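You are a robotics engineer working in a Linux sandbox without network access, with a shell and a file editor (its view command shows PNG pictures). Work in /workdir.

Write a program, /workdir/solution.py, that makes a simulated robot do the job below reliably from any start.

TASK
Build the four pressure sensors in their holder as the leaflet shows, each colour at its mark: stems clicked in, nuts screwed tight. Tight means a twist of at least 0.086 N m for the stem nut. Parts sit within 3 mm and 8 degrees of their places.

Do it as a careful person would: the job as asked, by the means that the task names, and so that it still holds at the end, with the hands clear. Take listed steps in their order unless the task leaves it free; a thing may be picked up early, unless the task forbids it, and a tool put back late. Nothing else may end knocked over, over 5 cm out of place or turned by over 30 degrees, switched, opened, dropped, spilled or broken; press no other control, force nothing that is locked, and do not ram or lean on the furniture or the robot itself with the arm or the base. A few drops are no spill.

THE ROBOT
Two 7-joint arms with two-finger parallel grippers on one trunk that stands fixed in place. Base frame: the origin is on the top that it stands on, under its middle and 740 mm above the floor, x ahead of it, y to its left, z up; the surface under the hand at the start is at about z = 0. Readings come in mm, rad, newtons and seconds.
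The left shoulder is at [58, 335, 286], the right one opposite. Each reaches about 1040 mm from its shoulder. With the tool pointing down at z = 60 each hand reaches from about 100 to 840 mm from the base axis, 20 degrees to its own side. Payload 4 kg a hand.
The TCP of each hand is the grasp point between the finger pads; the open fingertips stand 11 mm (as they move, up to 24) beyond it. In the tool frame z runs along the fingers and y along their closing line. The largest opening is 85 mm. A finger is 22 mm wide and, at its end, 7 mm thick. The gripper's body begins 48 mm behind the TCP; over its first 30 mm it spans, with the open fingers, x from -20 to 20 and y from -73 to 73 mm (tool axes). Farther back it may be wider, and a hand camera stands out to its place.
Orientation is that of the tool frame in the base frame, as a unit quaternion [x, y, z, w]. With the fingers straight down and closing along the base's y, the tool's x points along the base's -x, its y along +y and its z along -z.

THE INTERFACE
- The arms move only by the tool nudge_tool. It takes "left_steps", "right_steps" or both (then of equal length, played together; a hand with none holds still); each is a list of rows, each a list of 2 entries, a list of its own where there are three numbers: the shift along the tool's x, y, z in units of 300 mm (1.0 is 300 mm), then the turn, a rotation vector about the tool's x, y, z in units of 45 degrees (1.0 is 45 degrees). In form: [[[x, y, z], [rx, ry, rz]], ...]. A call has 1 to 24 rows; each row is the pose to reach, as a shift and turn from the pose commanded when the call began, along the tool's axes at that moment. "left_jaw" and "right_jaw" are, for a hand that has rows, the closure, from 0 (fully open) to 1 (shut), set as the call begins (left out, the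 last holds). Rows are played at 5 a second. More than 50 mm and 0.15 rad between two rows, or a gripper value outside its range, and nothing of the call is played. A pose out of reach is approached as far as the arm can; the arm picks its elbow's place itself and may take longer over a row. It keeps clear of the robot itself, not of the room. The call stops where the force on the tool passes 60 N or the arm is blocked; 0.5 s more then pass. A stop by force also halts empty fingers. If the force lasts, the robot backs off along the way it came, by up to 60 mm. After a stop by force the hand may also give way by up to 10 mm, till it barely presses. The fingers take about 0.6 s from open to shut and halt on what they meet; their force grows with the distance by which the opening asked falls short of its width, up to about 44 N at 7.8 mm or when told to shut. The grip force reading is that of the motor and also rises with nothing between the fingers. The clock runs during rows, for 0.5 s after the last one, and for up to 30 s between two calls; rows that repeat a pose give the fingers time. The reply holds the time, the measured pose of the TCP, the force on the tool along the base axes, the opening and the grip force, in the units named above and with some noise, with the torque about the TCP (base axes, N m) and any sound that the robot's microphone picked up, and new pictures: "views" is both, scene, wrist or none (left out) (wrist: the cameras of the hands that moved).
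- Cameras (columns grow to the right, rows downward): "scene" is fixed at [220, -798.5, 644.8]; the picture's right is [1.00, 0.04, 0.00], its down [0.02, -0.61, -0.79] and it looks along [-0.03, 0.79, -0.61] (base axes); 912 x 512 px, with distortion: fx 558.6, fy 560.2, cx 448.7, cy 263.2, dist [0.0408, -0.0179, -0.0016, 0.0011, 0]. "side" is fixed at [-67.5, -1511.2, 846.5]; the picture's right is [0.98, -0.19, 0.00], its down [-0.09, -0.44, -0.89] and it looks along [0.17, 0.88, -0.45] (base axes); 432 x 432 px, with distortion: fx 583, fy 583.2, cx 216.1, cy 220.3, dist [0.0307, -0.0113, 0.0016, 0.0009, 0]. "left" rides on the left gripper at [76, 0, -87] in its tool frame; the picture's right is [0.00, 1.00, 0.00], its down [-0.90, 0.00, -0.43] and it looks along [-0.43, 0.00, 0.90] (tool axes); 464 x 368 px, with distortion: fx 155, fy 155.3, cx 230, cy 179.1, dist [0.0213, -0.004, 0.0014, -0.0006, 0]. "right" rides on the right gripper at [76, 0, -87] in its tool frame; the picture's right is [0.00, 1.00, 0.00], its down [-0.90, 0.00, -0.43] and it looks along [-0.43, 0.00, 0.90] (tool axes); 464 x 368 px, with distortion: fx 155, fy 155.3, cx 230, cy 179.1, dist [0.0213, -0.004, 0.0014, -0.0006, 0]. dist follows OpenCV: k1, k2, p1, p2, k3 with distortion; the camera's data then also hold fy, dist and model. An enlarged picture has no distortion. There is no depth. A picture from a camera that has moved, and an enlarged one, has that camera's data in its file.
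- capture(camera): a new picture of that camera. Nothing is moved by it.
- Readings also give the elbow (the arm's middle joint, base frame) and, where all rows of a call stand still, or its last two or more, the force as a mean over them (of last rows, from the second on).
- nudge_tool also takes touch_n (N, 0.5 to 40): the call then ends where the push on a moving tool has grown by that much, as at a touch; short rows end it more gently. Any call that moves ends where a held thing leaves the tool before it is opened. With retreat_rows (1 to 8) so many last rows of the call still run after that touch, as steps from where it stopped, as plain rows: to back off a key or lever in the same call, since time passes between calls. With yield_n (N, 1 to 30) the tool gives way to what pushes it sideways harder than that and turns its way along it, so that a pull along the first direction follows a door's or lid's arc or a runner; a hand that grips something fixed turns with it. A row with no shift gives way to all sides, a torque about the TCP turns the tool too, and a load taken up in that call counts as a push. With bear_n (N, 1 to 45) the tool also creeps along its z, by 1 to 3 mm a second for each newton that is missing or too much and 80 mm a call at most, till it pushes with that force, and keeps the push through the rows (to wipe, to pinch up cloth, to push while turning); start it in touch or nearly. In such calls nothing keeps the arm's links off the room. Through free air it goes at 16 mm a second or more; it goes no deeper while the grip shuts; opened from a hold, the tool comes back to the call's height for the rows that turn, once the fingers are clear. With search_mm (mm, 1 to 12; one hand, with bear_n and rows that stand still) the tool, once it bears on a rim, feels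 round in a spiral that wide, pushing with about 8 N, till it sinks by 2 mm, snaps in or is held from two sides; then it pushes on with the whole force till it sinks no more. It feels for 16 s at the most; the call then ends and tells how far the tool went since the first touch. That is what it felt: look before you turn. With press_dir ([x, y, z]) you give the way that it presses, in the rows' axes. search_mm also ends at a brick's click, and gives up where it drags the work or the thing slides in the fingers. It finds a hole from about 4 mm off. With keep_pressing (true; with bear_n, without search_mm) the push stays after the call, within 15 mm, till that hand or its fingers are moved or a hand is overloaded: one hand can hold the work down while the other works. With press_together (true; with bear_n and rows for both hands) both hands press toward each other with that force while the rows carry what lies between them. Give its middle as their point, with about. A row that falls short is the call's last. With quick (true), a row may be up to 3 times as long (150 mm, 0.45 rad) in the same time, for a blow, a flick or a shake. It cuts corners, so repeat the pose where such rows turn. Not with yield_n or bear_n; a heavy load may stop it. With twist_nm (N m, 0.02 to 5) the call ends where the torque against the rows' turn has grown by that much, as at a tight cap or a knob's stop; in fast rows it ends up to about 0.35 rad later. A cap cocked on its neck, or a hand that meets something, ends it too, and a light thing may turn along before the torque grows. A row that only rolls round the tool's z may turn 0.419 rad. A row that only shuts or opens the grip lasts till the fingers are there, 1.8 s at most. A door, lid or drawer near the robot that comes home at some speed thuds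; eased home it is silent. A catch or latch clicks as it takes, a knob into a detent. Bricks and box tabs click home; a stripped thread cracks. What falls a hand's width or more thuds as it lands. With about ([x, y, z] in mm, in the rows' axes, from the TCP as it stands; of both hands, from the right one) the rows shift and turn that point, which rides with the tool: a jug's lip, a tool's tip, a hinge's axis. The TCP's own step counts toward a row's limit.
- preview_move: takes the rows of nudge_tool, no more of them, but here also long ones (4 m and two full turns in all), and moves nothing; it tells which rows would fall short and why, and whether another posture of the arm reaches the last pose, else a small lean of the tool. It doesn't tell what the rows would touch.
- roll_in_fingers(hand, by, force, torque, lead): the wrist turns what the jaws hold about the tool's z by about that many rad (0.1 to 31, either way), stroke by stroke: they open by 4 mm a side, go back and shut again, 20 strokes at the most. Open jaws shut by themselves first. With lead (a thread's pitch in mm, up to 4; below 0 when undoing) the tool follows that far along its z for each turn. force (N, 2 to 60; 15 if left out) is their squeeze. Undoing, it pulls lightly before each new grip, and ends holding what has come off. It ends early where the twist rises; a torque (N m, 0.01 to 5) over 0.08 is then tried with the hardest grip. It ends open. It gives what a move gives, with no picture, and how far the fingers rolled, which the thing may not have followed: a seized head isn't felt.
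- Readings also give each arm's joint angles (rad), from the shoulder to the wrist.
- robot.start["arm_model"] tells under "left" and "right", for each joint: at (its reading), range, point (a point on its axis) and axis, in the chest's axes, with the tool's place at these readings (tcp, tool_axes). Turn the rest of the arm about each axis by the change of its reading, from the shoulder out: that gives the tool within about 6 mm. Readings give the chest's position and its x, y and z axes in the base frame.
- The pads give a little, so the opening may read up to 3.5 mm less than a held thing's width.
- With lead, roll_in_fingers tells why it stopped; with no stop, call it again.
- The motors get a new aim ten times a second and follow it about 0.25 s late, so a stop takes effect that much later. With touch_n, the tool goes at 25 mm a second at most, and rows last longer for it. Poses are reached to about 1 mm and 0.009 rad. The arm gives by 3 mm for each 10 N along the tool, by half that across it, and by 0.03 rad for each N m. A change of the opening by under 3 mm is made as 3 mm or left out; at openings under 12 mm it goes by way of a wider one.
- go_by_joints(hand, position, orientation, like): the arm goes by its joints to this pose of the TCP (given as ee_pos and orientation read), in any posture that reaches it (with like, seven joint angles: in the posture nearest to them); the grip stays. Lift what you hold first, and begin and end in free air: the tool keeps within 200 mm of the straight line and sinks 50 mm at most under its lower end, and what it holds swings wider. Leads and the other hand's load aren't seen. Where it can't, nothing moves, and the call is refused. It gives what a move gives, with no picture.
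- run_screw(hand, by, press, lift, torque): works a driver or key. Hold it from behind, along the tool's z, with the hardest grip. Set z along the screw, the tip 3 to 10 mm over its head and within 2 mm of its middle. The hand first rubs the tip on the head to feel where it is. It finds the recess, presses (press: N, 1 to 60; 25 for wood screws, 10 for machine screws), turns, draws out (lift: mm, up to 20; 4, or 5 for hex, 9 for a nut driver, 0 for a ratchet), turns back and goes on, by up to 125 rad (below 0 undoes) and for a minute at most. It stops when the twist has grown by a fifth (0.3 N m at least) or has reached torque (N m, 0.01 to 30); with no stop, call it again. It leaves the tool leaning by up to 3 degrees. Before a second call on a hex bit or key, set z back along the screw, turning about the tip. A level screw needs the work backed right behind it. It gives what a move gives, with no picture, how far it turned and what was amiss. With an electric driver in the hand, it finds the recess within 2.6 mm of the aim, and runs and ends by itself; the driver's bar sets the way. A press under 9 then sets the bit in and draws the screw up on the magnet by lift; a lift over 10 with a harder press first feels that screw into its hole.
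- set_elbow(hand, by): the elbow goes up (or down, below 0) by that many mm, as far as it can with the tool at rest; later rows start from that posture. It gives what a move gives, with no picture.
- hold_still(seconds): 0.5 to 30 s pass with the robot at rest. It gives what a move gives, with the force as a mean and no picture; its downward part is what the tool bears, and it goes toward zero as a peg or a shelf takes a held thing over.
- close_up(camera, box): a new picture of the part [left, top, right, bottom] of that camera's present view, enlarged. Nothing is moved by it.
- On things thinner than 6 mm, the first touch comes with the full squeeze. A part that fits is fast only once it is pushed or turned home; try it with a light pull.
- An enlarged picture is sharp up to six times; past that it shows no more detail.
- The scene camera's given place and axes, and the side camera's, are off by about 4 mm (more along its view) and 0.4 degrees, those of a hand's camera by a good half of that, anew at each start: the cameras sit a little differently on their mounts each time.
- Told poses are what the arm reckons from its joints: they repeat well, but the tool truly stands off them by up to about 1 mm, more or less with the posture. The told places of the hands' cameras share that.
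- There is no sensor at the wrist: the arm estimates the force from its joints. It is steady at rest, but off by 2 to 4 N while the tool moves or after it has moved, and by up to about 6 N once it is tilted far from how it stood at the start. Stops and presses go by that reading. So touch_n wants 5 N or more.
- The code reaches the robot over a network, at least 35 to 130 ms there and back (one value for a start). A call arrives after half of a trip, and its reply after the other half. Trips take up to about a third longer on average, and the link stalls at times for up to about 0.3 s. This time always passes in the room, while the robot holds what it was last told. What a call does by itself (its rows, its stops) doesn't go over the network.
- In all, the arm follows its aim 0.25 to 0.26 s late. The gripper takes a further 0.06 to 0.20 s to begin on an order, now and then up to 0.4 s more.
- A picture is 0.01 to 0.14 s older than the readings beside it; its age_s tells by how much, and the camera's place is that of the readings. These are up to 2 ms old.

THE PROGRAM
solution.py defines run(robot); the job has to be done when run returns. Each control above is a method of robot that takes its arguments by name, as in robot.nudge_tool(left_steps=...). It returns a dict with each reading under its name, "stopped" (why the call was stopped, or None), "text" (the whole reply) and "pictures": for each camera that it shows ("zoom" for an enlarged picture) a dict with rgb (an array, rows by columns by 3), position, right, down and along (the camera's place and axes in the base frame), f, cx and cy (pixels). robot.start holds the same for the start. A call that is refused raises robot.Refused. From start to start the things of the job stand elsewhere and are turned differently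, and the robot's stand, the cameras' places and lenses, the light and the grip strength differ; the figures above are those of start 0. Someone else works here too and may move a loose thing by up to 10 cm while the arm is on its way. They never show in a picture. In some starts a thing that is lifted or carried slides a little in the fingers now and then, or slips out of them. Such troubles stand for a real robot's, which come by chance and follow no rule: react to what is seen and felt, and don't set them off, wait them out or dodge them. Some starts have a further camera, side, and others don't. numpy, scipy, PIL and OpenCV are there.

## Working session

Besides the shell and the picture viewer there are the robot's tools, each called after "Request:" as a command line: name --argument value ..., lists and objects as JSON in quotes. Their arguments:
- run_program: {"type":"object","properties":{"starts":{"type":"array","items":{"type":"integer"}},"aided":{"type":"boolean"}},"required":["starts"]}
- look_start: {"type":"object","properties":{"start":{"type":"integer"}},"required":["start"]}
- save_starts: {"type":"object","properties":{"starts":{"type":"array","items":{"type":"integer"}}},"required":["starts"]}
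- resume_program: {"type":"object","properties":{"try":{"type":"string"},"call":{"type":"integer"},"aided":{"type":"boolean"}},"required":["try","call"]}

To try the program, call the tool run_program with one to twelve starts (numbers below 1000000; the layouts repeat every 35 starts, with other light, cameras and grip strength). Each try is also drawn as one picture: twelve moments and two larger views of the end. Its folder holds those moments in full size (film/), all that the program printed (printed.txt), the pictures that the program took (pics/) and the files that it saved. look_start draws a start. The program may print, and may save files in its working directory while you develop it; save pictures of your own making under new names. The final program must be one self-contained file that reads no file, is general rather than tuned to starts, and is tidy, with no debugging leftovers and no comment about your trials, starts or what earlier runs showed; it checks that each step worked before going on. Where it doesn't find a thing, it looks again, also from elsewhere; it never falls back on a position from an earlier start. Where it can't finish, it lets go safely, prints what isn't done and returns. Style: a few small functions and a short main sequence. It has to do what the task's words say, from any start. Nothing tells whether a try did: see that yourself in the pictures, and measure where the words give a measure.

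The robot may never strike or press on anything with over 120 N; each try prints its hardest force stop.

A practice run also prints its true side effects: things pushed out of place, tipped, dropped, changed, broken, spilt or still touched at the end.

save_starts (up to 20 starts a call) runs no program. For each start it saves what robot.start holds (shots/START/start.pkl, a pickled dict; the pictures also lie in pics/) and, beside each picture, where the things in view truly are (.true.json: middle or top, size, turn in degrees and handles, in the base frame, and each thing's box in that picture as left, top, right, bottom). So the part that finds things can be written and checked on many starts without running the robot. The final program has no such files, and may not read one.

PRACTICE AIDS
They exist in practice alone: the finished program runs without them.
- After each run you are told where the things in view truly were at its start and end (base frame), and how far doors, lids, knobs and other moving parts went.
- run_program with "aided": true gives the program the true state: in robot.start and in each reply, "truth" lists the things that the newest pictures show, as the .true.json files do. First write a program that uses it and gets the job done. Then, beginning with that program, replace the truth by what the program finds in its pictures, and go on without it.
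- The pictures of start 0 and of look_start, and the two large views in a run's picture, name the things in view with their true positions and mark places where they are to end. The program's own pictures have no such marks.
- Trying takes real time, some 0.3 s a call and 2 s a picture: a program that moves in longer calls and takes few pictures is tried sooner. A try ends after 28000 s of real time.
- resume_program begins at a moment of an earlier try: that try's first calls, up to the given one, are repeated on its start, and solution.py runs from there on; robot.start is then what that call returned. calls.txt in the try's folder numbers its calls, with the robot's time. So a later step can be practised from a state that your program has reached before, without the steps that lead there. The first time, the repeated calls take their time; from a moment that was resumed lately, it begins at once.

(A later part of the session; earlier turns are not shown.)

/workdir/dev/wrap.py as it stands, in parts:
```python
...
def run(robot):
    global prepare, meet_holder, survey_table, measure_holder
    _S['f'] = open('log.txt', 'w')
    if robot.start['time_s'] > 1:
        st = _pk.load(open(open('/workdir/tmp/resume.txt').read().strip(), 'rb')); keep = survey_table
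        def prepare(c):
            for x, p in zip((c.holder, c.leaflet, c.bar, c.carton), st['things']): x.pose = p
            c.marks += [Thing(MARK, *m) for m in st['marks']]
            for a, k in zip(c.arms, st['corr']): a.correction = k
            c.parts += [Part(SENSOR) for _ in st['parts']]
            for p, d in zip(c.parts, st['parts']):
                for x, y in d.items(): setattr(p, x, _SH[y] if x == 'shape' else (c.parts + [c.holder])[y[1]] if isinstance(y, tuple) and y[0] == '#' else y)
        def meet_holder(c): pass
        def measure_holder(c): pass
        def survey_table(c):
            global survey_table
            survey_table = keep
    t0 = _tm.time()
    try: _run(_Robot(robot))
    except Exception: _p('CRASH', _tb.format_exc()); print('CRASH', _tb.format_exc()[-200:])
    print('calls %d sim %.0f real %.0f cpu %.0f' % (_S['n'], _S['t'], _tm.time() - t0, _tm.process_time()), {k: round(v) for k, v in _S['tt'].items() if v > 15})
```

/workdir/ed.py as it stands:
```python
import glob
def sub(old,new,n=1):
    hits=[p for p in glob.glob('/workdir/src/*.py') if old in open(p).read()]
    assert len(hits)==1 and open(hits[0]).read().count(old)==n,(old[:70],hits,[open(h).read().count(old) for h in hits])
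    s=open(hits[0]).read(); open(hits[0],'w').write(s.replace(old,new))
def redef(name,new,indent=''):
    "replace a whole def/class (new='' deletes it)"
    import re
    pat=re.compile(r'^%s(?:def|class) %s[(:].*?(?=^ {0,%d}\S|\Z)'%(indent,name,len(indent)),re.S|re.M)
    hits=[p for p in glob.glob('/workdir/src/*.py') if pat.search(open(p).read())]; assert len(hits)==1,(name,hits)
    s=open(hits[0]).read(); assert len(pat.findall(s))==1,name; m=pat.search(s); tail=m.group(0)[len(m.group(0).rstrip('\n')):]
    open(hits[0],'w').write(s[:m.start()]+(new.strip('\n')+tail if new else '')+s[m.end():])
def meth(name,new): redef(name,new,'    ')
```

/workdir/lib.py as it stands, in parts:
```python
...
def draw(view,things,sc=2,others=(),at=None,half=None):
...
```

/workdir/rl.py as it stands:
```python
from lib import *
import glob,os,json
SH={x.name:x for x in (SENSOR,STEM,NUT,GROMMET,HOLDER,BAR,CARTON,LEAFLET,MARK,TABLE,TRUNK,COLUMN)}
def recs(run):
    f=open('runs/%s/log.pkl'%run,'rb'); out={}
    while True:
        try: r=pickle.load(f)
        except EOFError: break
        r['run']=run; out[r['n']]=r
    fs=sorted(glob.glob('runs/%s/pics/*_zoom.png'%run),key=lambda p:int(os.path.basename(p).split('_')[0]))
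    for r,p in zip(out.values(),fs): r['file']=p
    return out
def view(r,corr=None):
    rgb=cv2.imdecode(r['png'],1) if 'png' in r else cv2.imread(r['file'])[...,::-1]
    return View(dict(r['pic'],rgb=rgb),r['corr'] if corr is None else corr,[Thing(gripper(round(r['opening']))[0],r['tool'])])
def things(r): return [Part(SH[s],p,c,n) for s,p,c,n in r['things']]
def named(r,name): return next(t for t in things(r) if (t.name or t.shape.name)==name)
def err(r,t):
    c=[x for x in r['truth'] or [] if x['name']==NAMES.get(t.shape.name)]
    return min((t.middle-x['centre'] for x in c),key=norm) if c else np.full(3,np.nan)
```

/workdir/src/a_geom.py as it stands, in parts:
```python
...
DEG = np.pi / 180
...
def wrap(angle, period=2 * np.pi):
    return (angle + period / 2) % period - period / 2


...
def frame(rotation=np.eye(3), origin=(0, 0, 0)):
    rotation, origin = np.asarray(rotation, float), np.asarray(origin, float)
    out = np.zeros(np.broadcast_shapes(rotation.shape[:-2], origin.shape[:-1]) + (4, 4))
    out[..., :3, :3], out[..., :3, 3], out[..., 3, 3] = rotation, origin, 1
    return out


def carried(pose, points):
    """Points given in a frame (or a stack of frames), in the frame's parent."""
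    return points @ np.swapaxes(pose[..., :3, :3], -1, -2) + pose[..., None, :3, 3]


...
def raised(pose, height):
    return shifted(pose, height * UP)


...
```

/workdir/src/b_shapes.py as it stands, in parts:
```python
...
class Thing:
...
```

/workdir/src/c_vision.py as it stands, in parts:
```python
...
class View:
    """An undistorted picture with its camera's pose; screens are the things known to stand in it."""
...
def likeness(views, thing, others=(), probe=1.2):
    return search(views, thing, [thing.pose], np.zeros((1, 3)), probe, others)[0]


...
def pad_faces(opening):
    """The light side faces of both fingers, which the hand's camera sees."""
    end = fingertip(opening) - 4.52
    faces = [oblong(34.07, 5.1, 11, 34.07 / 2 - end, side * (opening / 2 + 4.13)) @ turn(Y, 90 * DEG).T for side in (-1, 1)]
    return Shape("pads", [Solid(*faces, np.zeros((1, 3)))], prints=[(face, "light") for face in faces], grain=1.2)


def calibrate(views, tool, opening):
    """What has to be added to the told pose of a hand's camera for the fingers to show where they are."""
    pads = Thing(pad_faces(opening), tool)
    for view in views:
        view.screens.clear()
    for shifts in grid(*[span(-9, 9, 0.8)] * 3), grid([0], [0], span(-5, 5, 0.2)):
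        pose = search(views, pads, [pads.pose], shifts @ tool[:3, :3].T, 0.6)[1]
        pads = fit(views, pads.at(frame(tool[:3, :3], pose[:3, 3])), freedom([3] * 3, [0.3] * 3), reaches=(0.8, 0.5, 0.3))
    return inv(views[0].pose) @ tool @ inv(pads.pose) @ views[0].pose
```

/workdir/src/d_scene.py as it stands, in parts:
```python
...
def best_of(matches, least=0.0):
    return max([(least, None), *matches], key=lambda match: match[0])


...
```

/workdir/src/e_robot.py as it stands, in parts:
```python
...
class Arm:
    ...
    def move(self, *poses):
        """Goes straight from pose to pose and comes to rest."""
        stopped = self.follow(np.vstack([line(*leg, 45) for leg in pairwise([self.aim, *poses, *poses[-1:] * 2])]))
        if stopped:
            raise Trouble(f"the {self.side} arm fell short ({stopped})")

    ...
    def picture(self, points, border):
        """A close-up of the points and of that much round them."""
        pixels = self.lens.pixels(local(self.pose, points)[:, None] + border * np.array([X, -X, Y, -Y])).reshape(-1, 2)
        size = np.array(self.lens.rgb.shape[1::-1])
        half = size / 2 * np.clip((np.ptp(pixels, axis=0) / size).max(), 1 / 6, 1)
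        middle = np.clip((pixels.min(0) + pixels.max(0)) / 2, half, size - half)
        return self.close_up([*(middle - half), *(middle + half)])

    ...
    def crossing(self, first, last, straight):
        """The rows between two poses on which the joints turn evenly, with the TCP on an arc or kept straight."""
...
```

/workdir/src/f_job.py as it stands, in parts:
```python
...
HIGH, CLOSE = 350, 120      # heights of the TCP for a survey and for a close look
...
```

Request:
run_program --starts '[26,1,5,10]' --aided true

```text
start 26: the program ran to its end; ended at 511 s after 366 calls; force stops 0; side effects: none; picture: runs/018_start26/film.png
truly, at the start (base frame, mm): wheel sensor middle [284.0, 89.0, 9.0], turned -89.0 degrees; rubber grommet middle [299.0, 322.0, 5.0], turned 91.0 degrees; wheel sensor middle [253.0, 163.0, 9.0], turned -87.0 degrees; rubber grommet middle [284.0, -44.0, 5.0], turned 95.0 degrees; wheel sensor middle [396.0, 172.0, 9.0], turned 157.0 degrees; rubber grommet middle [224.0, -70.0, 5.0], turned 91.0 degrees; wheel sensor middle [380.0, 314.0, 9.0], turned -42.0 degrees; rubber grommet middle [465.0, -360.0, 5.0], turned -49.0 degrees; sensor stem middle [370.0, -395.0, 34.0], turned -90.0 degrees; stem nut middle [92.0, -248.0, 11.0], turned -145.0 degrees; sensor stem middle [334.0, -525.0, 6.0], turned -42.0 degrees; stem nut middle [176.0, -357.0, 11.0], turned -133.0 degrees; sensor stem middle [334.0, -296.0, 6.0], turned -28.0 degrees; stem nut middle [264.0, -449.0, 11.0], turned 96.0 degrees; sensor stem middle [370.0, -345.0, 34.0], turned -90.0 degrees; stem nut middle [155.0, -155.0, 11.0], turned -59.0 degrees
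truly, at the end (base frame, mm): wheel sensor middle [381.0, 25.0, 17.0], turned -90.0 degrees; rubber grommet middle [299.0, 322.0, 5.0], turned 91.0 degrees; wheel sensor middle [380.0, -45.0, 17.0], turned -90.0 degrees; rubber grommet middle [284.0, -44.0, 5.0], turned 95.0 degrees; wheel sensor middle [380.0, -115.0, 17.0], turned 90.0 degrees; rubber grommet middle [224.0, -70.0, 5.0], turned 91.0 degrees; wheel sensor middle [381.0, -185.0, 17.0], turned -90.0 degrees; rubber grommet middle [465.0, -360.0, 5.0], turned -49.0 degrees; sensor stem middle [381.0, 25.0, 43.0], turned 31.0 degrees; stem nut middle [92.0, -248.0, 11.0], turned -145.0 degrees; sensor stem middle [334.0, -525.0, 6.0], turned -42.0 degrees; stem nut middle [176.0, -357.0, 11.0], turned -133.0 degrees; sensor stem middle [334.0, -296.0, 6.0], turned -28.0 degrees; stem nut middle [264.0, -449.0, 11.0], turned 96.0 degrees; sensor stem middle [254.0, 12.0, 6.0], turned -95.0 degrees; stem nut middle [155.0, -155.0, 11.0], turned -59.0 degrees
red sensor's stem: its top is 8 mm off its height
yellow sensor's stem: no hand can get at it
green sensor's stem: no hand can get at it
blue sensor's stem: its top is 7 mm off its height
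yellow sensor's stem: no hand can get at it
green sensor's stem: no hand can get at it
yellow sensor's stem: no hand can get at it
green sensor's stem: no hand can get at it
blue sensor's stem: no hand can get at it
yellow sensor's stem: no hand can get at it
green sensor's stem: no hand can get at it
blue sensor's stem: no hand can get at it
CRASH ).get('_MAXT', 12) and name == 'build_in': raise SystemError('dev stop')
                                                                           ^^^^^^^^^^^^^^^^^^^^^^^^^^^^^
SystemError: dev stop

calls 366 sim 510 real 491 cpu 47 {'reach_for': 24, 'pick': 24, 'build_in': 34}

start 1: the program ran to its end; ended at 433 s after 333 calls; force stops 0; side effects: none; picture: runs/018_start1/film.png
truly, at the start (base frame, mm): wheel sensor middle [363.0, 218.0, 9.0], turned 131.0 degrees; rubber grommet middle [228.0, -122.0, 5.0], turned 26.0 degrees; wheel sensor middle [268.0, 245.0, 9.0], turned 28.0 degrees; rubber grommet middle [512.0, 46.0, 5.0], turned -162.0 degrees; wheel sensor middle [450.0, 118.0, 9.0], turned 22.0 degrees; rubber grommet middle [138.0, 33.0, 5.0], turned 92.0 degrees; wheel sensor middle [439.0, 252.0, 9.0], turned 10.0 degrees; rubber grommet middle [457.0, -305.0, 5.0], turned 141.0 degrees; sensor stem middle [406.0, -354.0, 6.0], turned 171.0 degrees; stem nut middle [149.0, -185.0, 11.0], turned 101.0 degrees; sensor stem middle [345.0, -417.0, 6.0], turned -92.0 degrees; stem nut middle [272.0, -309.0, 11.0], turned -137.0 degrees; sensor stem middle [468.0, -233.0, 6.0], turned -30.0 degrees; stem nut middle [366.0, -479.0, 11.0], turned 168.0 degrees; sensor stem middle [454.0, -264.0, 6.0], turned 177.0 degrees; stem nut middle [200.0, -171.0, 11.0], turned 19.0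 degrees
truly, at the end (base frame, mm): wheel sensor middle [380.0, 125.0, 17.0], turned 90.0 degrees; rubber grommet middle [228.0, -122.0, 5.0], turned 26.0 degrees; wheel sensor middle [381.0, 55.0, 17.0], turned 89.0 degrees; rubber grommet middle [512.0, 46.0, 5.0], turned -162.0 degrees; wheel sensor middle [380.0, -15.0, 17.0], turned 91.0 degrees; rubber grommet middle [138.0, 33.0, 5.0], turned 92.0 degrees; wheel sensor middle [380.0, -85.0, 17.0], turned -90.0 degrees; rubber grommet middle [457.0, -305.0, 5.0], turned 141.0 degrees; sensor stem middle [406.0, -354.0, 6.0], turned 171.0 degrees; stem nut middle [149.0, -185.0, 11.0], turned 101.0 degrees; sensor stem middle [345.0, -417.0, 6.0], turned -92.0 degrees; stem nut middle [272.0, -309.0, 11.0], turned -137.0 degrees; sensor stem middle [468.0, -233.0, 6.0], turned -30.0 degrees; stem nut middle [366.0, -479.0, 11.0], turned 168.0 degrees; sensor stem middle [454.0, -264.0, 6.0], turned 177.0 degrees; stem nut middle [200.0, -171.0, 11.0], turned 19.0 degrees
red sensor's stem: no hand can get at it
yellow sensor's stem: no hand can get at it
green sensor's stem: no hand can get at it
blue sensor's stem: no hand can get at it
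red sensor's stem: no hand can get at it
yellow sensor's stem: no hand can get at it
green sensor's stem: no hand can get at it
blue sensor's stem: no hand can get at it
red sensor's stem: no hand can get at it
yellow sensor's stem: no hand can get at it
green sensor's stem: no hand can get at it
blue sensor's stem: no hand can get at it
CRASH ).get('_MAXT', 12) and name == 'build_in': raise SystemError('dev stop')
                                                                           ^^^^^^^^^^^^^^^^^^^^^^^^^^^^^
SystemError: dev stop

calls 333 sim 433 real 392 cpu 48 {'find_part': 15, 'survey': 16, 'reach_for': 21, 'pick': 21, 'build_in': 31}

start 5: the program ran to its end; ended at 367 s after 259 calls; force stops 0; side effects: none; picture: runs/018_start5/film.png
truly, at the start (base frame, mm): wheel sensor middle [315.0, 321.0, 9.0], turned -59.0 degrees; rubber grommet middle [443.0, 98.0, 5.0], turned 92.0 degrees; wheel sensor middle [232.0, 419.0, 9.0], turned 125.0 degrees; rubber grommet middle [296.0, 71.0, 5.0], turned 41.0 degrees; wheel sensor middle [428.0, 327.0, 9.0], turned -33.0 degrees; rubber grommet middle [427.0, -218.0, 5.0], turned 11.0 degrees; wheel sensor middle [318.0, 495.0, 9.0], turned -38.0 degrees; rubber grommet middle [248.0, 17.0, 5.0], turned -115.0 degrees; sensor stem middle [406.0, -264.0, 6.0], turned -122.0 degrees; stem nut middle [178.0, -102.0, 11.0], turned 119.0 degrees; sensor stem middle [435.0, -305.0, 6.0], turned -93.0 degrees; stem nut middle [230.0, -192.0, 11.0], turned -154.0 degrees; sensor stem middle [449.0, -149.0, 6.0], turned -26.0 degrees; stem nut middle [219.0, -263.0, 11.0], turned -22.0 degrees; sensor stem middle [362.0, -204.0, 34.0], turned -89.0 degrees; stem nut middle [222.0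, -55.0, 11.0], turned -120.0 degrees
truly, at the end (base frame, mm): wheel sensor middle [380.0, 175.0, 17.0], turned -90.0 degrees; rubber grommet middle [443.0, 98.0, 5.0], turned 92.0 degrees; wheel sensor middle [232.0, 419.0, 9.0], turned 125.0 degrees; rubber grommet middle [296.0, 71.0, 5.0], turned 41.0 degrees; wheel sensor middle [380.0, 35.0, 17.0], turned -89.0 degrees; rubber grommet middle [427.0, -218.0, 5.0], turned 11.0 degrees; wheel sensor middle [380.0, -35.0, 17.0], turned -90.0 degrees; rubber grommet middle [248.0, 17.0, 5.0], turned -115.0 degrees; sensor stem middle [406.0, -264.0, 6.0], turned -122.0 degrees; stem nut middle [178.0, -102.0, 11.0], turned 119.0 degrees; sensor stem middle [435.0, -305.0, 6.0], turned -93.0 degrees; stem nut middle [230.0, -192.0, 11.0], turned -154.0 degrees; sensor stem middle [449.0, -149.0, 6.0], turned -26.0 degrees; stem nut middle [219.0, -263.0, 11.0], turned -22.0 degrees; sensor stem middle [367.0, 8.0, 21.0], turned 52.0 degrees; stem nut middle [222.0, -55.0, 11.0], turned -120.0 degrees
yellow sensor: no hand can get at it
yellow sensor: no hand can get at it
yellow sensor: no hand can get at it
yellow sensor: no hand can get at it
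yellow sensor: no hand can get at it
yellow sensor: no hand can get at it
yellow sensor: no hand can get at it
yellow sensor: no hand can get at it
red sensor's stem: no hand can get at it
green sensor's stem: no hand can get at it
blue sensor's stem: its top is 9 mm off its height
red sensor's stem: no hand can get at it
CRASH ).get('_MAXT', 12) and name == 'build_in': raise SystemError('dev stop')
                                                                           ^^^^^^^^^^^^^^^^^^^^^^^^^^^^^
SystemError: dev stop

calls 259 sim 367 real 378 cpu 82 {'reach_for': 58, 'pick': 58, 'build_in': 66}

start 10: the program ran to its end; ended at 548 s after 477 calls; force stops 0; side effects: none; picture: runs/018_start10/film.png
truly, at the start (base frame, mm): wheel sensor middle [205.0, 92.0, 9.0], turned -89.0 degrees; rubber grommet middle [362.0, 93.0, 5.0], turned -154.0 degrees; wheel sensor middle [349.0, 208.0, 9.0], turned -175.0 degrees; rubber grommet middle [450.0, -60.0, 5.0], turned -99.0 degrees; wheel sensor middle [447.0, 47.0, 9.0], turned -1.0 degrees; rubber grommet middle [292.0, -318.0, 5.0], turned 48.0 degrees; wheel sensor middle [482.0, 191.0, 9.0], turned -113.0 degrees; rubber grommet middle [217.0, -279.0, 5.0], turned -96.0 degrees; sensor stem middle [336.0, -426.0, 6.0], turned -154.0 degrees; stem nut middle [307.0, -398.0, 11.0], turned -173.0 degrees; sensor stem middle [386.0, -480.0, 34.0], turned -95.0 degrees; stem nut middle [195.0, -458.0, 11.0], turned -29.0 degrees; sensor stem middle [292.0, -233.0, 6.0], turned 2.0 degrees; stem nut middle [330.0, -510.0, 11.0], turned -19.0 degrees; sensor stem middle [358.0, -384.0, 6.0], turned -161.0 degrees; stem nut middle [120.0, -254.0, 11.0], turned 134.0 degrees
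truly, at the end (base frame, mm): wheel sensor middle [379.0, -26.0, 17.0], turned -90.0 degrees; rubber grommet middle [362.0, 93.0, 5.0], turned -154.0 degrees; wheel sensor middle [381.0, -95.0, 17.0], turned 90.0 degrees; rubber grommet middle [450.0, -60.0, 5.0], turned -99.0 degrees; wheel sensor middle [380.0, -165.0, 17.0], turned -91.0 degrees; rubber grommet middle [292.0, -318.0, 5.0], turned 48.0 degrees; wheel sensor middle [380.0, -236.0, 17.0], turned -90.0 degrees; rubber grommet middle [217.0, -279.0, 5.0], turned -96.0 degrees; sensor stem middle [336.0, -426.0, 6.0], turned -154.0 degrees; stem nut middle [307.0, -398.0, 11.0], turned -173.0 degrees; sensor stem middle [329.0, -99.0, 18.0], turned -97.0 degrees; stem nut middle [195.0, -458.0, 11.0], turned -29.0 degrees; sensor stem middle [292.0, -233.0, 6.0], turned 2.0 degrees; stem nut middle [330.0, -510.0, 11.0], turned -19.0 degrees; sensor stem middle [358.0, -384.0, 6.0], turned -161.0 degrees; stem nut middle [120.0, -254.0, 11.0], turned 134.0 degrees
red sensor's stem: no hand can get at it
yellow sensor's stem: its top is -5 mm off its height
green sensor's stem: no hand can get at it
blue sensor's stem: no hand can get at it
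red sensor's stem: no hand can get at it
yellow sensor's stem: it is not to be seen
green sensor's stem: no hand can get at it
blue sensor's stem: no hand can get at it
red sensor's stem: no hand can get at it
yellow sensor's stem: it is not to be seen
green sensor's stem: no hand can get at it
blue sensor's stem: no hand can get at it
CRASH ).get('_MAXT', 12) and name == 'build_in': raise SystemError('dev stop')
                                                                           ^^^^^^^^^^^^^^^^^^^^^^^^^^^^^
SystemError: dev stop

calls 477 sim 548 real 524 cpu 49 {'reach_for': 26, 'pick': 26, 'build_in': 36}
```

```bash
cd /workdir && grep -n -m1 -B22 "TROUBLE" runs/018_start1/log.txt | sed 's/  */ /g' | cut -c1-250; echo; grep -m1 -B42 "TROUBLE its top" runs/018_start26/log.txt | sed -e 's/stopped in row \([0-9]*\) ([a-z]* hand): the force on the tool changed.*/TOUCH\1/; s/  */ /g' | cut -c1-300
```

```text
199- 187 255.4 . nudge l 9 {'touch_n': 6} [379.5 -85.4 38.6] F [2.2 1. 1.9] Tz 0.08 o25.9 g27 
200- 188 256.8 . nudge l 3 {'left_jaw': 0.57} [379.4 -85.4 38.5] F [1.9 1.2 1.7] Tz 0.05 o37.3 g0 
201- 188 256.8 > press blue sensor
202- 188 256.8 > stand_over blue sensor
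203- 190 258.8 . nudge l 6 [379.9 -84.5 108.7] F [-1.3 -0.8 0.3] Tz -0.01 o37.3 g0 
204- 191 260.4 . nudge l 3 {'left_jaw': 1.0} [379.8 -84.4 108.5] F [-1.2 -0.8 0.2] Tz -0.01 o0.0 g25 
205- 192 260.4 < track blue sensor 0.81 [375.7 -84. 16.5] ax[ 1. -0.02 0. ] ERR[-4.3 1. -0.5] 
206- 193 262.1 . nudge l 4 [375.2 -84.6 61.2] F [-0.2 0.9 1.1] Tz 0.11 o0.0 g25 
207- 193 262.1 < stand_over blue sensor left,[375.7 -84. 49. ] 
208- 193 262.1 tilt 0 q [ 0.81 0.78 -0.18 1.56 0.17 0.82 2.1 ]
209- 194 264.7 . nudge l 10 {'touch_n': 6} [375.5 -84.7 48.7] F [-1.4 0.4 -0.2] Tz 0.18 o0.0 g25 stopped in row 10 (left hand): the force on the tool changed by as much as was asked; the commanded pose now lies on the row's line, as far along as the 
210- 195 266.0 . nudge l 3 [376.1 -84.4 73.6] F [-1.4 0.6 -1.2] Tz -0.04 o0.0 g26 
211- 195 266.0 > build_in red sensor's stem
212- 195 266.0 > inspect red sensor's stem
213- 197 270.8 . nudge l 19 [ 414.7 -237. 119.3] F [-1.8 1.8 -1.4] Tz 0.14 o0.0 g25 
214- 199 272.4 . nudge l 4 [ 342. -256.4 120.8] F [-2.2 -0.2 -2. ] Tz 0.17 o0.0 g25 
215- 200 272.4 < track stem block 0.67 [ 370.8 -268.1 8. ] ax[0. 1. 0.] 
216- 200 272.4 < find_part red sensor's stem 0.74,[ 412. -378.4 9.2] [ 406.1 -352.2 6.4] ax[-0.22 0.97 -0.1 ] ERR[0.1 1.8 0.4] 
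217- 200 272.4 < settle red sensor's stem [ 411.5 -381.5 0.6] [ 406.3 -355.2 -2.4] ax[-0.19 0.97 -0.11] ERR[ 0.3 -1.2 -8.4] 
218- 200 272.4 < inspect red sensor's stem True 
219- 200 272.4 > pick red sensor's stem
220- 200 272.4 > reach_for red sensor's stem
221: 200 272.4 TROUBLE no hand can get at it

 200 251.4 . nudge l 19 [528.2 337.6 363.2] F [ 0.2 0.4 -0.2] Tz -0.02 o0.0 g28 
 202 254.9 . nudge r 14 [ 314.6 -355.7 119.9] F [-2.9 1.6 0.2] Tz 0.11 o0.0 g26 
 204 256.4 . nudge r 4 [ 313.7 -431.6 119.6] F [-2.3 1.6 -1.6] Tz 0.16 o0.0 g27 
 205 256.4 < track stem block 0.69 [ 367.3 -367.6 8. ] ax[0.01 1. 0. ] 
 205 256.4 < track blue sensor's stem 0.63 [ 367.8 -346.3 34. ] ax[0. 0. 1.] ERR[-2.2 -1.3 -0. ] 
 205 256.4 < find_part red sensor's stem 0.71,[ 367.8 -395.3 7. ] [ 367.8 -395.3 34. ] ax[0. 0. 1.] ERR[-2.2 -0.3 -0. ] 
 205 256.4 < settle red sensor's stem [ 366.8 -394.9 -2. ] [ 367. -395. 25.] ax[ 0.01 -0.01 1. ] ERR[-3. 0. -9.] 
 205 256.4 < inspect red sensor's stem True 
 205 256.4 > pick red sensor's stem
 205 256.4 > reach_for red sensor's stem
 207 259.9 . nudge r 7 [ 366.9 -395.4 87.2] F [-4.1 0.4 -1.1] Tz -0.06 o0.0 g27 
 208 261.5 . nudge r 3 {'right_jaw': 0.76} [ 367. -395.4 87.2] F [-4.1 0.5 -0.9] Tz -0.06 o20.9 g0 
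 208 261.5 < reach_for red sensor's stem right,[ 0. 0. 50.8],10.00 cpu1.1
 208 261.5 tilt 1 q [-0.06 0.41 0.2 2.24 -0.17 0.52 0.47]
 209 261.5 < track red sensor's stem 0.73 [ 369.3 -395.1 25. ] ax[ 0.01 -0.01 1. ] ERR[-0.7 -0.1 -9. ] 
 210 262.9 . nudge r 3 [ 369.4 -394.9 86.8] F [-3.4 1.4 -0.5] Tz -0.06 o20.9 g0 
 211 267.9 . nudge r 22 {'touch_n': 6} [ 369.6 -395.7 48.5] F [-3. 2. -1.9] Tz 0.20 o20.9 g0 
 212 269.2 . nudge r 3 {'right_jaw': 0.99} [ 369.6 -395.7 48.5] F [-2.8 2.1 -1.9] Tz 0.20 o10.1 g35 
 212 269.2 < pick red sensor's stem right cpu1.1
 212 269.2 > carry 
 214 273.8 . nudge r 19 [380.4 25.3 95.6] F [-2.1 1.6 -1.3] Tz 0.24 o10.1 g35 
 214 273.8 < carry [379.3 24.9 16. ],True 
 214 273.8 tilt 0 q [ 0.81 0.64 -0.04 1.69 0.03 0.81 0.19]
 214 273.8 > insert 
 215 273.8 < track red sensor 0.67 [383.4 28.6 16.5] ax[1. 0. 0.] ERR[ 3.4 2.6 -0.5] 
 215 273.8 prior [380.3 25.2 72. ] ax[ 0. -0. 1.] ERR[ 0.3 -0.8 -9. ]
 215 273.8 < track_held red sensor's stem [380. 24.7 45.1] [380.1 24.9 72.1] ax[0.01 0.01 1. ] ERR[ 0.1 -1.1 -8.9] 
 216 275.4 . nudge r 3 [383.2 28.5 80.6] F [-1.9 0.5 -1.5] Tz 0.01 o10.1 g35 
 217 277.8 . nudge r 10 {'touch_n': 6} [383.6 28.8 66.5] F [-4.2 0.9 0.2] Tz 0.10 o10.1 g35 TOUCH9
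 218 279.2 . nudge r 3 {'right_jaw': 0.75} [383.6 28.8 66.4] F [-4.1 0.8 -0.1] Tz 0.10 o21.6 g0 
 218 279.2 > press red sensor's stem
 218 279.2 > stand_over red sensor's stem
 220 281.1 . nudge r 6 [382.8 28.3 109. ] F [-3. 2.3 0.8] Tz -0.06 o21.6 g0 
 221 282.5 . nudge r 3 {'right_jaw': 1.0} [382.8 28.3 108.9] F [-2.8 2.1 0.8] Tz -0.05 o0.0 g28 
 222 282.5 < track red sensor 0.63 [383.1 28.5 16.5] ax[ 1. -0. 0.] ERR[ 3.1 2.5 -0.5] 
 223 283.8 . nudge r 3 [383.5 28.7 102.4] F [-4.2 1.3 0.2] Tz 0.11 o0.0 g25 
 223 283.8 < stand_over red sensor's stem right,[383.1 28.5 94. ] 
 223 283.8 tilt 0 q [ 0.81 0.64 -0.04 1.67 0.04 0.83 0.19]
 224 285.0 . nudge r 8 {'touch_n': 6} [383.7 28.6 102.5] F [-4. 1. -1.6] Tz 0.09 o0.0 g25 TOUCH3
 225 287.3 . nudge r 15 {'touch_n': 22} [385.6 32.4 102.6] F [-2.8 1.5 1. ] Tz 0.10 o0.0 g25 TOUCH9
 226 291.0 . nudge r 16 {'touch_n': 40} [387.9 35.6 102. ] F [-1.6 0.8 -1.2] Tz -0.02 o0.0 g28 TOUCH15
 227 292.2 . nudge r 3 [387.8 35.4 127.2] F [-0.5 0.7 -1.6] Tz -0.05 o0.0 g28 
 227 292.2 TROUBLE its top is 8 mm off its height
```

```bash
cd /workdir && cat montage.py && cat > tmp/a.py <<'EOF'
from rl import *
ims=[]
for run in ('017_start1','018_start1','017_start26','018_start26','018_start5','018_start10'):
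    R=list(recs(run).values())
    for h in (0,2):
        c=next(r['corr'] for r in R[4:] if r['hand']==R[h]['hand'])
        print(run,R[h]['hand'],c[:3,3],Rot.from_matrix(c[:3,:3]).as_rotvec()/DEG)
        for r in R[h:h+2]:
            v=view(r,c); v.screens=[]; ims.append(draw(v,[Thing(pad_faces(r['opening']),r['tool'])],1)[::2,::2])
cv2.imwrite('tmp/m.png',np.vstack([np.hstack(ims[i:i+4]) for i in range(0,24,4)]))
EOF
python3 - < tmp/a.py
```

```text
import sys, cv2, numpy as np
def montage(ims, cols, w=None, labels=None):
    out=[]
    for i,im in enumerate(ims):
        if isinstance(im,str): im=cv2.imread(im)
        if w: im=cv2.resize(im,(w,int(im.shape[0]*w/im.shape[1])),interpolation=cv2.INTER_AREA if w<im.shape[1] else cv2.INTER_CUBIC)
        im=im.copy()
        if labels: cv2.putText(im,str(labels[i]),(4,16),0,0.5,(0,255,255),1)
        out.append(im)
    H=max(i.shape[0] for i in out); W=max(i.shape[1] for i in out)
    rows=(len(out)+cols-1)//cols
    M=np.zeros((rows*H,cols*W,3),np.uint8)
    for i,im in enumerate(out):
        r,c=divmod(i,cols); M[r*H:r*H+im.shape[0],c*W:c*W+im.shape[1]]=im
    return M
if __name__=='__main__':
    o,cols,w=sys.argv[1],int(sys.argv[2]),int(sys.argv[3])
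    fs=sys.argv[4:]
    cv2.imwrite(o,montage(fs,cols,w,[f[-28:] for f in fs]))
017_start1 left [-0.01  0.46 -2.94] [ 0.09 -0.03 -0.22]
017_start1 right [ 0.98 -0.92 -6.53] [ 0.06 -0.1  -0.14]
018_start1 left [-0.18 -3.25  5.18] [-0.   -0.13 -0.08]
018_start1 right [ 1.53 -4.75  2.34] [-0.04 -0.09 -0.07]
017_start26 left [-1.75 -1.21 -2.79] [-0.08  0.01  0.03]
017_start26 right [ 0.12 -1.5   0.22] [ 0.07 -0.02 -0.09]
018_start26 left [-2.   -1.82 -1.11] [-0.05 -0.03 -0.08]
018_start26 right [ 0.25 -5.6   8.29] [ 0.06 -0.01 -0.02]
018_start5 left [-1.87 -2.01 10.88] [-0.11  0.06  0.11]
018_start5 right [-1.3  -3.56 13.29] [0.1  0.14 0.09]
018_start10 left [ 0.82 -5.84  9.82] [-0.17  0.04  0.09]
018_start10 right [-1.25 -4.81  7.33] [ 0.04 -0.04 -0.01]
```

View /workdir/tmp/m.png

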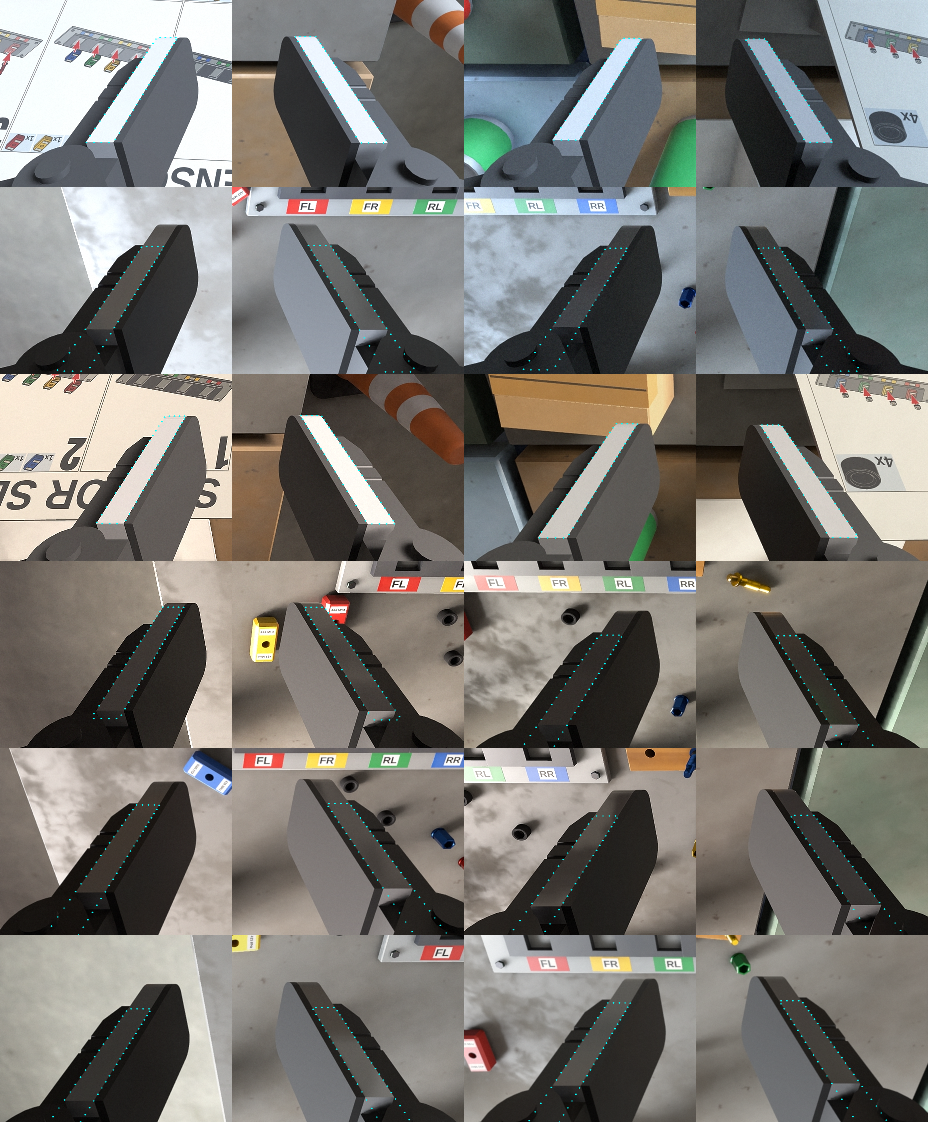

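```bash
cd /workdir && cat > tmp/a.py <<'EOF'
from ed import *
sub('''    """What has to be added to the told pose of a hand's camera for the fingers to show where they are."""''','''    """How well the fingers show, and what has to be added to the camera's told pose for them to show where they are."""''')
sub('''    return inv(views[0].pose) @ tool @ inv(pads.pose) @ views[0].pose''','''    return likeness(views, pads, probe=0.5), inv(views[0].pose) @ tool @ inv(pads.pose) @ views[0].pose''')
redef('prepare','''
def look_at_fingers(arm):
    views = [arm.picture(carried(arm.pose, face), 9) for face, _ in pad_faces(arm.opening).prints]
    return calibrate(views, arm.pose, arm.opening)


def prepare(cell):
    """Takes the hands out of each other's way and finds how their cameras sit, in the better of two lights."""
    for arm in cell.arms:
        arm.move(raised(arm.aim, HIGH - arm.aim[2, 3]))
        first = look_at_fingers(arm)
        arm.move(*arm.crossing(arm.aim, arm.parking, straight=False), arm.parking)
        arm.correction = best_of([first, look_at_fingers(arm), (0.4, frame())])[1]
''')
EOF
python3 - < tmp/a.py; cat > tmp/a.py <<'EOF'
from rl import *
for run in ('017_start1','018_start1','017_start26','018_start26','017_start5','018_start5','017_start10','018_start10'):
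    R=list(recs(run).values())
    for h in (0,2):
        s,c=calibrate([view(r,frame()) for r in R[h:h+2]],R[h]['tool'],R[h]['opening']); print(run,h,round(s,2),c[:3,3],end=' | ')
    print()
out=[]
for s in range(35):
    L=survey_log(s)
    if s==0: print(set(P['tag'] for P in L))
    for h in ('left','right'):
        P=[P for P in L if P['tag'] not in('wide','tile') and P['hand']==h]
        sc,c=calibrate([View(p) for p in P],frame(P[0]['R'],P[0]['p']),85.1); out.append('%d%s %.2f %.0f'%(s,h[0],sc,c[2,3]))
print(', '.join(out))
EOF
python3 - < tmp/a.py
```

```text
017_start1 0 0.93 [-0.01  0.46 -2.94] | 017_start1 2 1.0 [ 0.98 -0.92 -6.53] | 
018_start1 0 0.68 [-0.18 -3.25  5.18] | 018_start1 2 0.63 [ 1.53 -4.75  2.34] | 
017_start26 0 0.89 [-1.75 -1.21 -2.79] | 017_start26 2 1.0 [ 0.12 -1.5   0.22] | 
018_start26 0 0.71 [-2.   -1.82 -1.11] | 018_start26 2 0.7 [ 0.25 -5.6   8.29] | 
017_start5 0 0.86 [-1.93  2.09  2.53] | 017_start5 2 0.88 [-0.94  0.62  4.23] | 
018_start5 0 0.68 [-1.87 -2.01 10.88] | 018_start5 2 0.72 [-1.3  -3.56 13.29] | 
017_start10 0 1.0 [ 0.91 -1.87  1.15] | 017_start10 2 0.89 [-1.03 -0.45 -1.97] | 
018_start10 0 0.73 [ 0.82 -5.84  9.82] | 018_start10 2 0.68 [-1.25 -4.81  7.33] | 
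{'wide', 'tile', 'pads'}
0l 0.89 -5, 0r 0.87 -1, 1l 0.93 -2, 1r 0.90 -6, 2l 0.87 1, 2r 0.89 -3, 3l 0.86 -5, 3r 0.90 -1, 4l 0.93 -2, 4r 0.98 3, 5l 0.97 2, 5r 1.00 5, 6l 0.83 -4, 6r 0.92 1, 7l 0.95 3, 7r 0.98 2, 8l 0.97 2, 8r 0.86 0, 9l 0.90 2, 9r 1.00 1, 10l 0.93 1, 10r 0.91 -2, 11l 0.95 -0, 11r 0.91 -1, 12l 0.86 -1, 12r 0.94 -1, 13l 1.00 2, 13r 0.94 1, 14l 0.91 0, 14r 0.91 -2, 15l 0.97 4, 15r 0.88 0, 16l 0.91 -2, 16r 0.88 1, 17l 0.97 2, 17r 0.91 0, 18l 0.95 2, 18r 0.84 -4, 19l 0.93 -1, 19r 0.87 4, 20l 0.91 3, 20r 0.87 2, 21l 0.96 -0, 21r 0.91 -4, 22l 0.99 1, 22r 0.97 3, 23l 0.90 2, 23r 0.92 3, 24l 0.90 -4, 24r 0.94 -1, 25l 0.89 -4, 25r 0.86 -3, 26l 0.83 -3, 26r 0.85 0, 27l 0.95 8, 27r 0.93 -3, 28l 0.82 0, 28r 0.80 -6, 29l 0.96 2, 29r 0.89 3, 30l 0.93 -2, 30r 0.80 2, 31l 0.98 4, 31r 0.78 -4, 32l 0.94 2, 32r 0.94 0, 33l 0.86 4, 33r 0.85 -5, 34l 0.86 1, 34r 0.93 1
```

```bash
cd /workdir && cat > tmp/a.py <<'EOF'
from ed import *
sub('''    """How well the fingers show, and what has to be added to the camera's told pose for them to show where they are."""''','''    """What has to be added to the told pose of a hand's camera for the fingers to show where they are."""''')
sub('''    return likeness(views, pads, probe=0.5), inv(views[0].pose) @ tool @ inv(pads.pose) @ views[0].pose''','''    return inv(views[0].pose) @ tool @ inv(pads.pose) @ views[0].pose''')
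redef('look_at_fingers','')
redef('prepare','''
def prepare(cell):
    """Finds how the hands' cameras sit, and takes the hands out of each other's way."""
    for arm in cell.arms:
        arm.move(raised(arm.aim, HIGH - arm.aim[2, 3]))
        views = [arm.picture(carried(arm.pose, face), 9) for face, _ in pad_faces(arm.opening).prints]
        arm.correction = calibrate(views, arm.pose, arm.opening)
        arm.move(*arm.crossing(arm.aim, arm.parking, straight=False), arm.parking)
''')
s=open('dev/wrap.py').read()
s=s.replace("print('CRASH', _tb.format_exc()[-200:])","print('CRASH', _tb.format_exc().strip().split('\\n')[-1][:150])")
open('dev/wrap.py','w').write(s)
EOF
python3 - < tmp/a.py; ./mk
```

```text
1352 solution.py
```

Request:
run_program --starts '[26,1,5,10]' --aided true

```text
start 26: the program ran to its end; ended at 796 s after 510 calls; force stops 0; side effects: none; picture: runs/019_start26/film.png
truly, at the start (base frame, mm): wheel sensor middle [284.0, 89.0, 9.0], turned -89.0 degrees; rubber grommet middle [299.0, 322.0, 5.0], turned 91.0 degrees; wheel sensor middle [253.0, 163.0, 9.0], turned -87.0 degrees; rubber grommet middle [284.0, -44.0, 5.0], turned 95.0 degrees; wheel sensor middle [396.0, 172.0, 9.0], turned 157.0 degrees; rubber grommet middle [224.0, -70.0, 5.0], turned 91.0 degrees; wheel sensor middle [380.0, 314.0, 9.0], turned -42.0 degrees; rubber grommet middle [465.0, -360.0, 5.0], turned -49.0 degrees; sensor stem middle [370.0, -395.0, 34.0], turned -90.0 degrees; stem nut middle [92.0, -248.0, 11.0], turned -145.0 degrees; sensor stem middle [334.0, -525.0, 6.0], turned -42.0 degrees; stem nut middle [176.0, -357.0, 11.0], turned -133.0 degrees; sensor stem middle [334.0, -296.0, 6.0], turned -28.0 degrees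; stem nut middle [264.0, -449.0, 11.0], turned 96.0 degrees; sensor stem middle [370.0, -345.0, 34.0], turned -90.0 degrees; stem nut middle [155.0, -155.0, 11.0], turned -59.0 degrees
truly, at the end (base frame, mm): wheel sensor middle [381.0, 25.0, 17.0], turned -90.0 degrees; rubber grommet middle [381.0, 24.0, 33.0], turned 68.0 degrees; wheel sensor middle [381.0, -45.0, 17.0], turned -90.0 degrees; rubber grommet middle [381.0, -45.0, 33.0], turned 11.0 degrees; wheel sensor middle [380.0, -115.0, 17.0], turned 90.0 degrees; rubber grommet middle [380.0, -115.0, 33.0], turned 25.0 degrees; wheel sensor middle [381.0, -186.0, 17.0], turned -90.0 degrees; rubber grommet middle [465.0, -360.0, 5.0], turned -49.0 degrees; sensor stem middle [381.0, 25.0, 43.0], turned -29.0 degrees; stem nut middle [381.0, 25.0, 53.0], turned -120.0 degrees; sensor stem middle [381.0, -45.0, 43.0], turned -75.0 degrees; stem nut middle [176.0, -357.0, 11.0], turned -133.0 degrees; sensor stem middle [380.0, -115.0, 43.0], turned -179.0 degrees; stem nut middle [264.0, -449.0, 11.0], turned 96.0 degrees; sensor stem middle [381.0, -186.0, 43.0], turned -70.0 degrees; stem nut middle [155.0, -155.0, 11.0], turned -59.0 degrees
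blue sensor's grommet: no hand can get at it
blue sensor's grommet: no hand can get at it
blue sensor's grommet: no hand can get at it
blue sensor's grommet: no hand can get at it
blue sensor's grommet: no hand can get at it
blue sensor's grommet: no hand can get at it
blue sensor's grommet: no hand can get at it
blue sensor's grommet: no hand can get at it
stopped: row 1 steps farther than a row can; nothing moved
not done: blue sensor's grommet, red sensor's nut, yellow sensor's nut, green sensor's nut, blue sensor's nut
calls 510 sim 796 real 651 cpu 50 {'reach_for': 27, 'pick': 28, 'build_in': 37}

start 1: the program ran to its end; ended at 864 s after 528 calls; force stops 0; side effects: none; picture: runs/019_start1/film.png
truly, at the start (base frame, mm): wheel sensor middle [363.0, 218.0, 9.0], turned 131.0 degrees; rubber grommet middle [228.0, -122.0, 5.0], turned 26.0 degrees; wheel sensor middle [268.0, 245.0, 9.0], turned 28.0 degrees; rubber grommet middle [512.0, 46.0, 5.0], turned -162.0 degrees; wheel sensor middle [450.0, 118.0, 9.0], turned 22.0 degrees; rubber grommet middle [138.0, 33.0, 5.0], turned 92.0 degrees; wheel sensor middle [439.0, 252.0, 9.0], turned 10.0 degrees; rubber grommet middle [457.0, -305.0, 5.0], turned 141.0 degrees; sensor stem middle [406.0, -354.0, 6.0], turned 171.0 degrees; stem nut middle [149.0, -185.0, 11.0], turned 101.0 degrees; sensor stem middle [345.0, -417.0, 6.0], turned -92.0 degrees; stem nut middle [272.0, -309.0, 11.0], turned -137.0 degrees; sensor stem middle [468.0, -233.0, 6.0], turned -30.0 degrees; stem nut middle [366.0, -479.0, 11.0], turned 168.0 degrees; sensor stem middle [454.0, -264.0, 6.0], turned 177.0 degrees; stem nut middle [200.0, -171.0, 11.0], turned 19.0 degrees
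truly, at the end (base frame, mm): wheel sensor middle [380.0, 125.0, 17.0], turned 90.0 degrees; rubber grommet middle [381.0, 55.0, 33.0], turned -15.0 degrees; wheel sensor middle [381.0, 55.0, 17.0], turned 90.0 degrees; rubber grommet middle [380.0, -14.0, 33.0], turned -168.0 degrees; wheel sensor middle [380.0, -15.0, 17.0], turned 90.0 degrees; rubber grommet middle [380.0, 125.0, 33.0], turned 45.0 degrees; wheel sensor middle [380.0, -85.0, 17.0], turned -90.0 degrees; rubber grommet middle [380.0, -85.0, 33.0], turned 170.0 degrees; sensor stem middle [380.0, 125.0, 43.0], turned -75.0 degrees; stem nut middle [380.0, 125.0, 53.0], turned 121.0 degrees; sensor stem middle [381.0, 55.0, 43.0], turned 136.0 degrees; stem nut middle [272.0, -309.0, 11.0], turned -137.0 degrees; sensor stem middle [380.0, -15.0, 43.0], turned -58.0 degrees; stem nut middle [366.0, -479.0, 11.0], turned 168.0 degrees; sensor stem middle [380.0, -85.0, 43.0], turned -69.0 degrees; stem nut middle [200.0, -171.0, 11.0], turned 19.0 degrees
blue sensor: the fingers did not get hold of it
stopped: row 1 steps farther than a row can; nothing moved
not done: red sensor's nut, yellow sensor's nut, green sensor's nut, blue sensor's nut
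calls 528 sim 864 real 700 cpu 34 {'build_in': 17}

start 5: the program ran to its end; ended at 1823 s after 723 calls; force stops 0; side effects: none; picture: runs/019_start5/film.png
truly, at the start (base frame, mm): wheel sensor middle [315.0, 321.0, 9.0], turned -59.0 degrees; rubber grommet middle [443.0, 98.0, 5.0], turned 92.0 degrees; wheel sensor middle [232.0, 419.0, 9.0], turned 125.0 degrees; rubber grommet middle [296.0, 71.0, 5.0], turned 41.0 degrees; wheel sensor middle [428.0, 327.0, 9.0], turned -33.0 degrees; rubber grommet middle [427.0, -218.0, 5.0], turned 11.0 degrees; wheel sensor middle [318.0, 495.0, 9.0], turned -38.0 degrees; rubber grommet middle [248.0, 17.0, 5.0], turned -115.0 degrees; sensor stem middle [406.0, -264.0, 6.0], turned -122.0 degrees; stem nut middle [178.0, -102.0, 11.0], turned 119.0 degrees; sensor stem middle [435.0, -305.0, 6.0], turned -93.0 degrees; stem nut middle [230.0, -192.0, 11.0], turned -154.0 degrees; sensor stem middle [449.0, -149.0, 6.0], turned -26.0 degrees; stem nut middle [219.0, -263.0, 11.0], turned -22.0 degrees; sensor stem middle [362.0, -204.0, 34.0], turned -89.0 degrees; stem nut middle [222.0, -55.0, 11.0], turned -120.0 degrees
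truly, at the end (base frame, mm): wheel sensor middle [380.0, 175.0, 17.0], turned -89.0 degrees; rubber grommet middle [379.0, -35.0, 33.0], turned 85.0 degrees; wheel sensor middle [380.0, 105.0, 17.0], turned 91.0 degrees; rubber grommet middle [380.0, 35.0, 33.0], turned 110.0 degrees; wheel sensor middle [380.0, 35.0, 17.0], turned -89.0 degrees; rubber grommet middle [380.0, 105.0, 33.0], turned 31.0 degrees; wheel sensor middle [380.0, -35.0, 17.0], turned -89.0 degrees; rubber grommet middle [380.0, 175.0, 33.0], turned -113.0 degrees; sensor stem middle [380.0, 175.0, 43.0], turned -44.0 degrees; stem nut middle [380.0, 175.0, 48.0], turned 147.0 degrees; sensor stem middle [380.0, 105.0, 43.0], turned -119.0 degrees; stem nut middle [380.0, 105.0, 48.0], turned -179.0 degrees; sensor stem middle [380.0, 35.0, 43.0], turned 132.0 degrees; stem nut middle [380.0, 35.0, 48.0], turned -95.0 degrees; sensor stem middle [380.0, -35.0, 43.0], turned -62.0 degrees; stem nut middle [380.0, -35.0, 48.0], turned -110.0 degrees
blue sensor's grommet: its top is -5 mm off its height
green sensor's nut: the fingers did not get hold of it
not done: nothing
calls 723 sim 1823 real 1765 cpu 32 {'survey': 16}

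start 10: the program ran to its end; ended at 1791 s after 843 calls; force stops 0; side effects: none; picture: runs/019_start10/film.png
truly, at the start (base frame, mm): wheel sensor middle [205.0, 92.0, 9.0], turned -89.0 degrees; rubber grommet middle [362.0, 93.0, 5.0], turned -154.0 degrees; wheel sensor middle [349.0, 208.0, 9.0], turned -175.0 degrees; rubber grommet middle [450.0, -60.0, 5.0], turned -99.0 degrees; wheel sensor middle [447.0, 47.0, 9.0], turned -1.0 degrees; rubber grommet middle [292.0, -318.0, 5.0], turned 48.0 degrees; wheel sensor middle [482.0, 191.0, 9.0], turned -113.0 degrees; rubber grommet middle [217.0, -279.0, 5.0], turned -96.0 degrees; sensor stem middle [336.0, -426.0, 6.0], turned -154.0 degrees; stem nut middle [307.0, -398.0, 11.0], turned -173.0 degrees; sensor stem middle [386.0, -480.0, 34.0], turned -95.0 degrees; stem nut middle [195.0, -458.0, 11.0], turned -29.0 degrees; sensor stem middle [292.0, -233.0, 6.0], turned 2.0 degrees; stem nut middle [330.0, -510.0, 11.0], turned -19.0 degrees; sensor stem middle [358.0, -384.0, 6.0], turned -161.0 degrees; stem nut middle [120.0, -254.0, 11.0], turned 134.0 degrees
truly, at the end (base frame, mm): wheel sensor middle [380.0, -25.0, 17.0], turned -89.0 degrees; rubber grommet middle [381.0, -235.0, 33.0], turned 118.0 degrees; wheel sensor middle [380.0, -95.0, 17.0], turned 91.0 degrees; rubber grommet middle [379.0, -165.0, 33.0], turned -117.0 degrees; wheel sensor middle [380.0, -165.0, 17.0], turned 91.0 degrees; rubber grommet middle [380.0, -95.0, 33.0], turned 78.0 degrees; wheel sensor middle [380.0, -235.0, 17.0], turned -91.0 degrees; rubber grommet middle [379.0, -25.0, 33.0], turned -66.0 degrees; sensor stem middle [380.0, -25.0, 43.0], turned 29.0 degrees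; stem nut middle [380.0, -25.0, 48.0], turned 160.0 degrees; sensor stem middle [380.0, -95.0, 43.0], turned -28.0 degrees; stem nut middle [380.0, -95.0, 48.0], turned -61.0 degrees; sensor stem middle [380.0, -165.0, 43.0], turned 48.0 degrees; stem nut middle [380.0, -165.0, 48.0], turned 24.0 degrees; sensor stem middle [380.0, -235.0, 43.0], turned 178.0 degrees; stem nut middle [380.0, -235.0, 53.0], turned 120.0 degrees
red sensor's stem: the left arm fell short (out of reach)
stopped: row 1 steps farther than a row can; nothing moved
not done: blue sensor's nut
calls 843 sim 1791 real 1725 cpu 47 {'build_in': 34}
```

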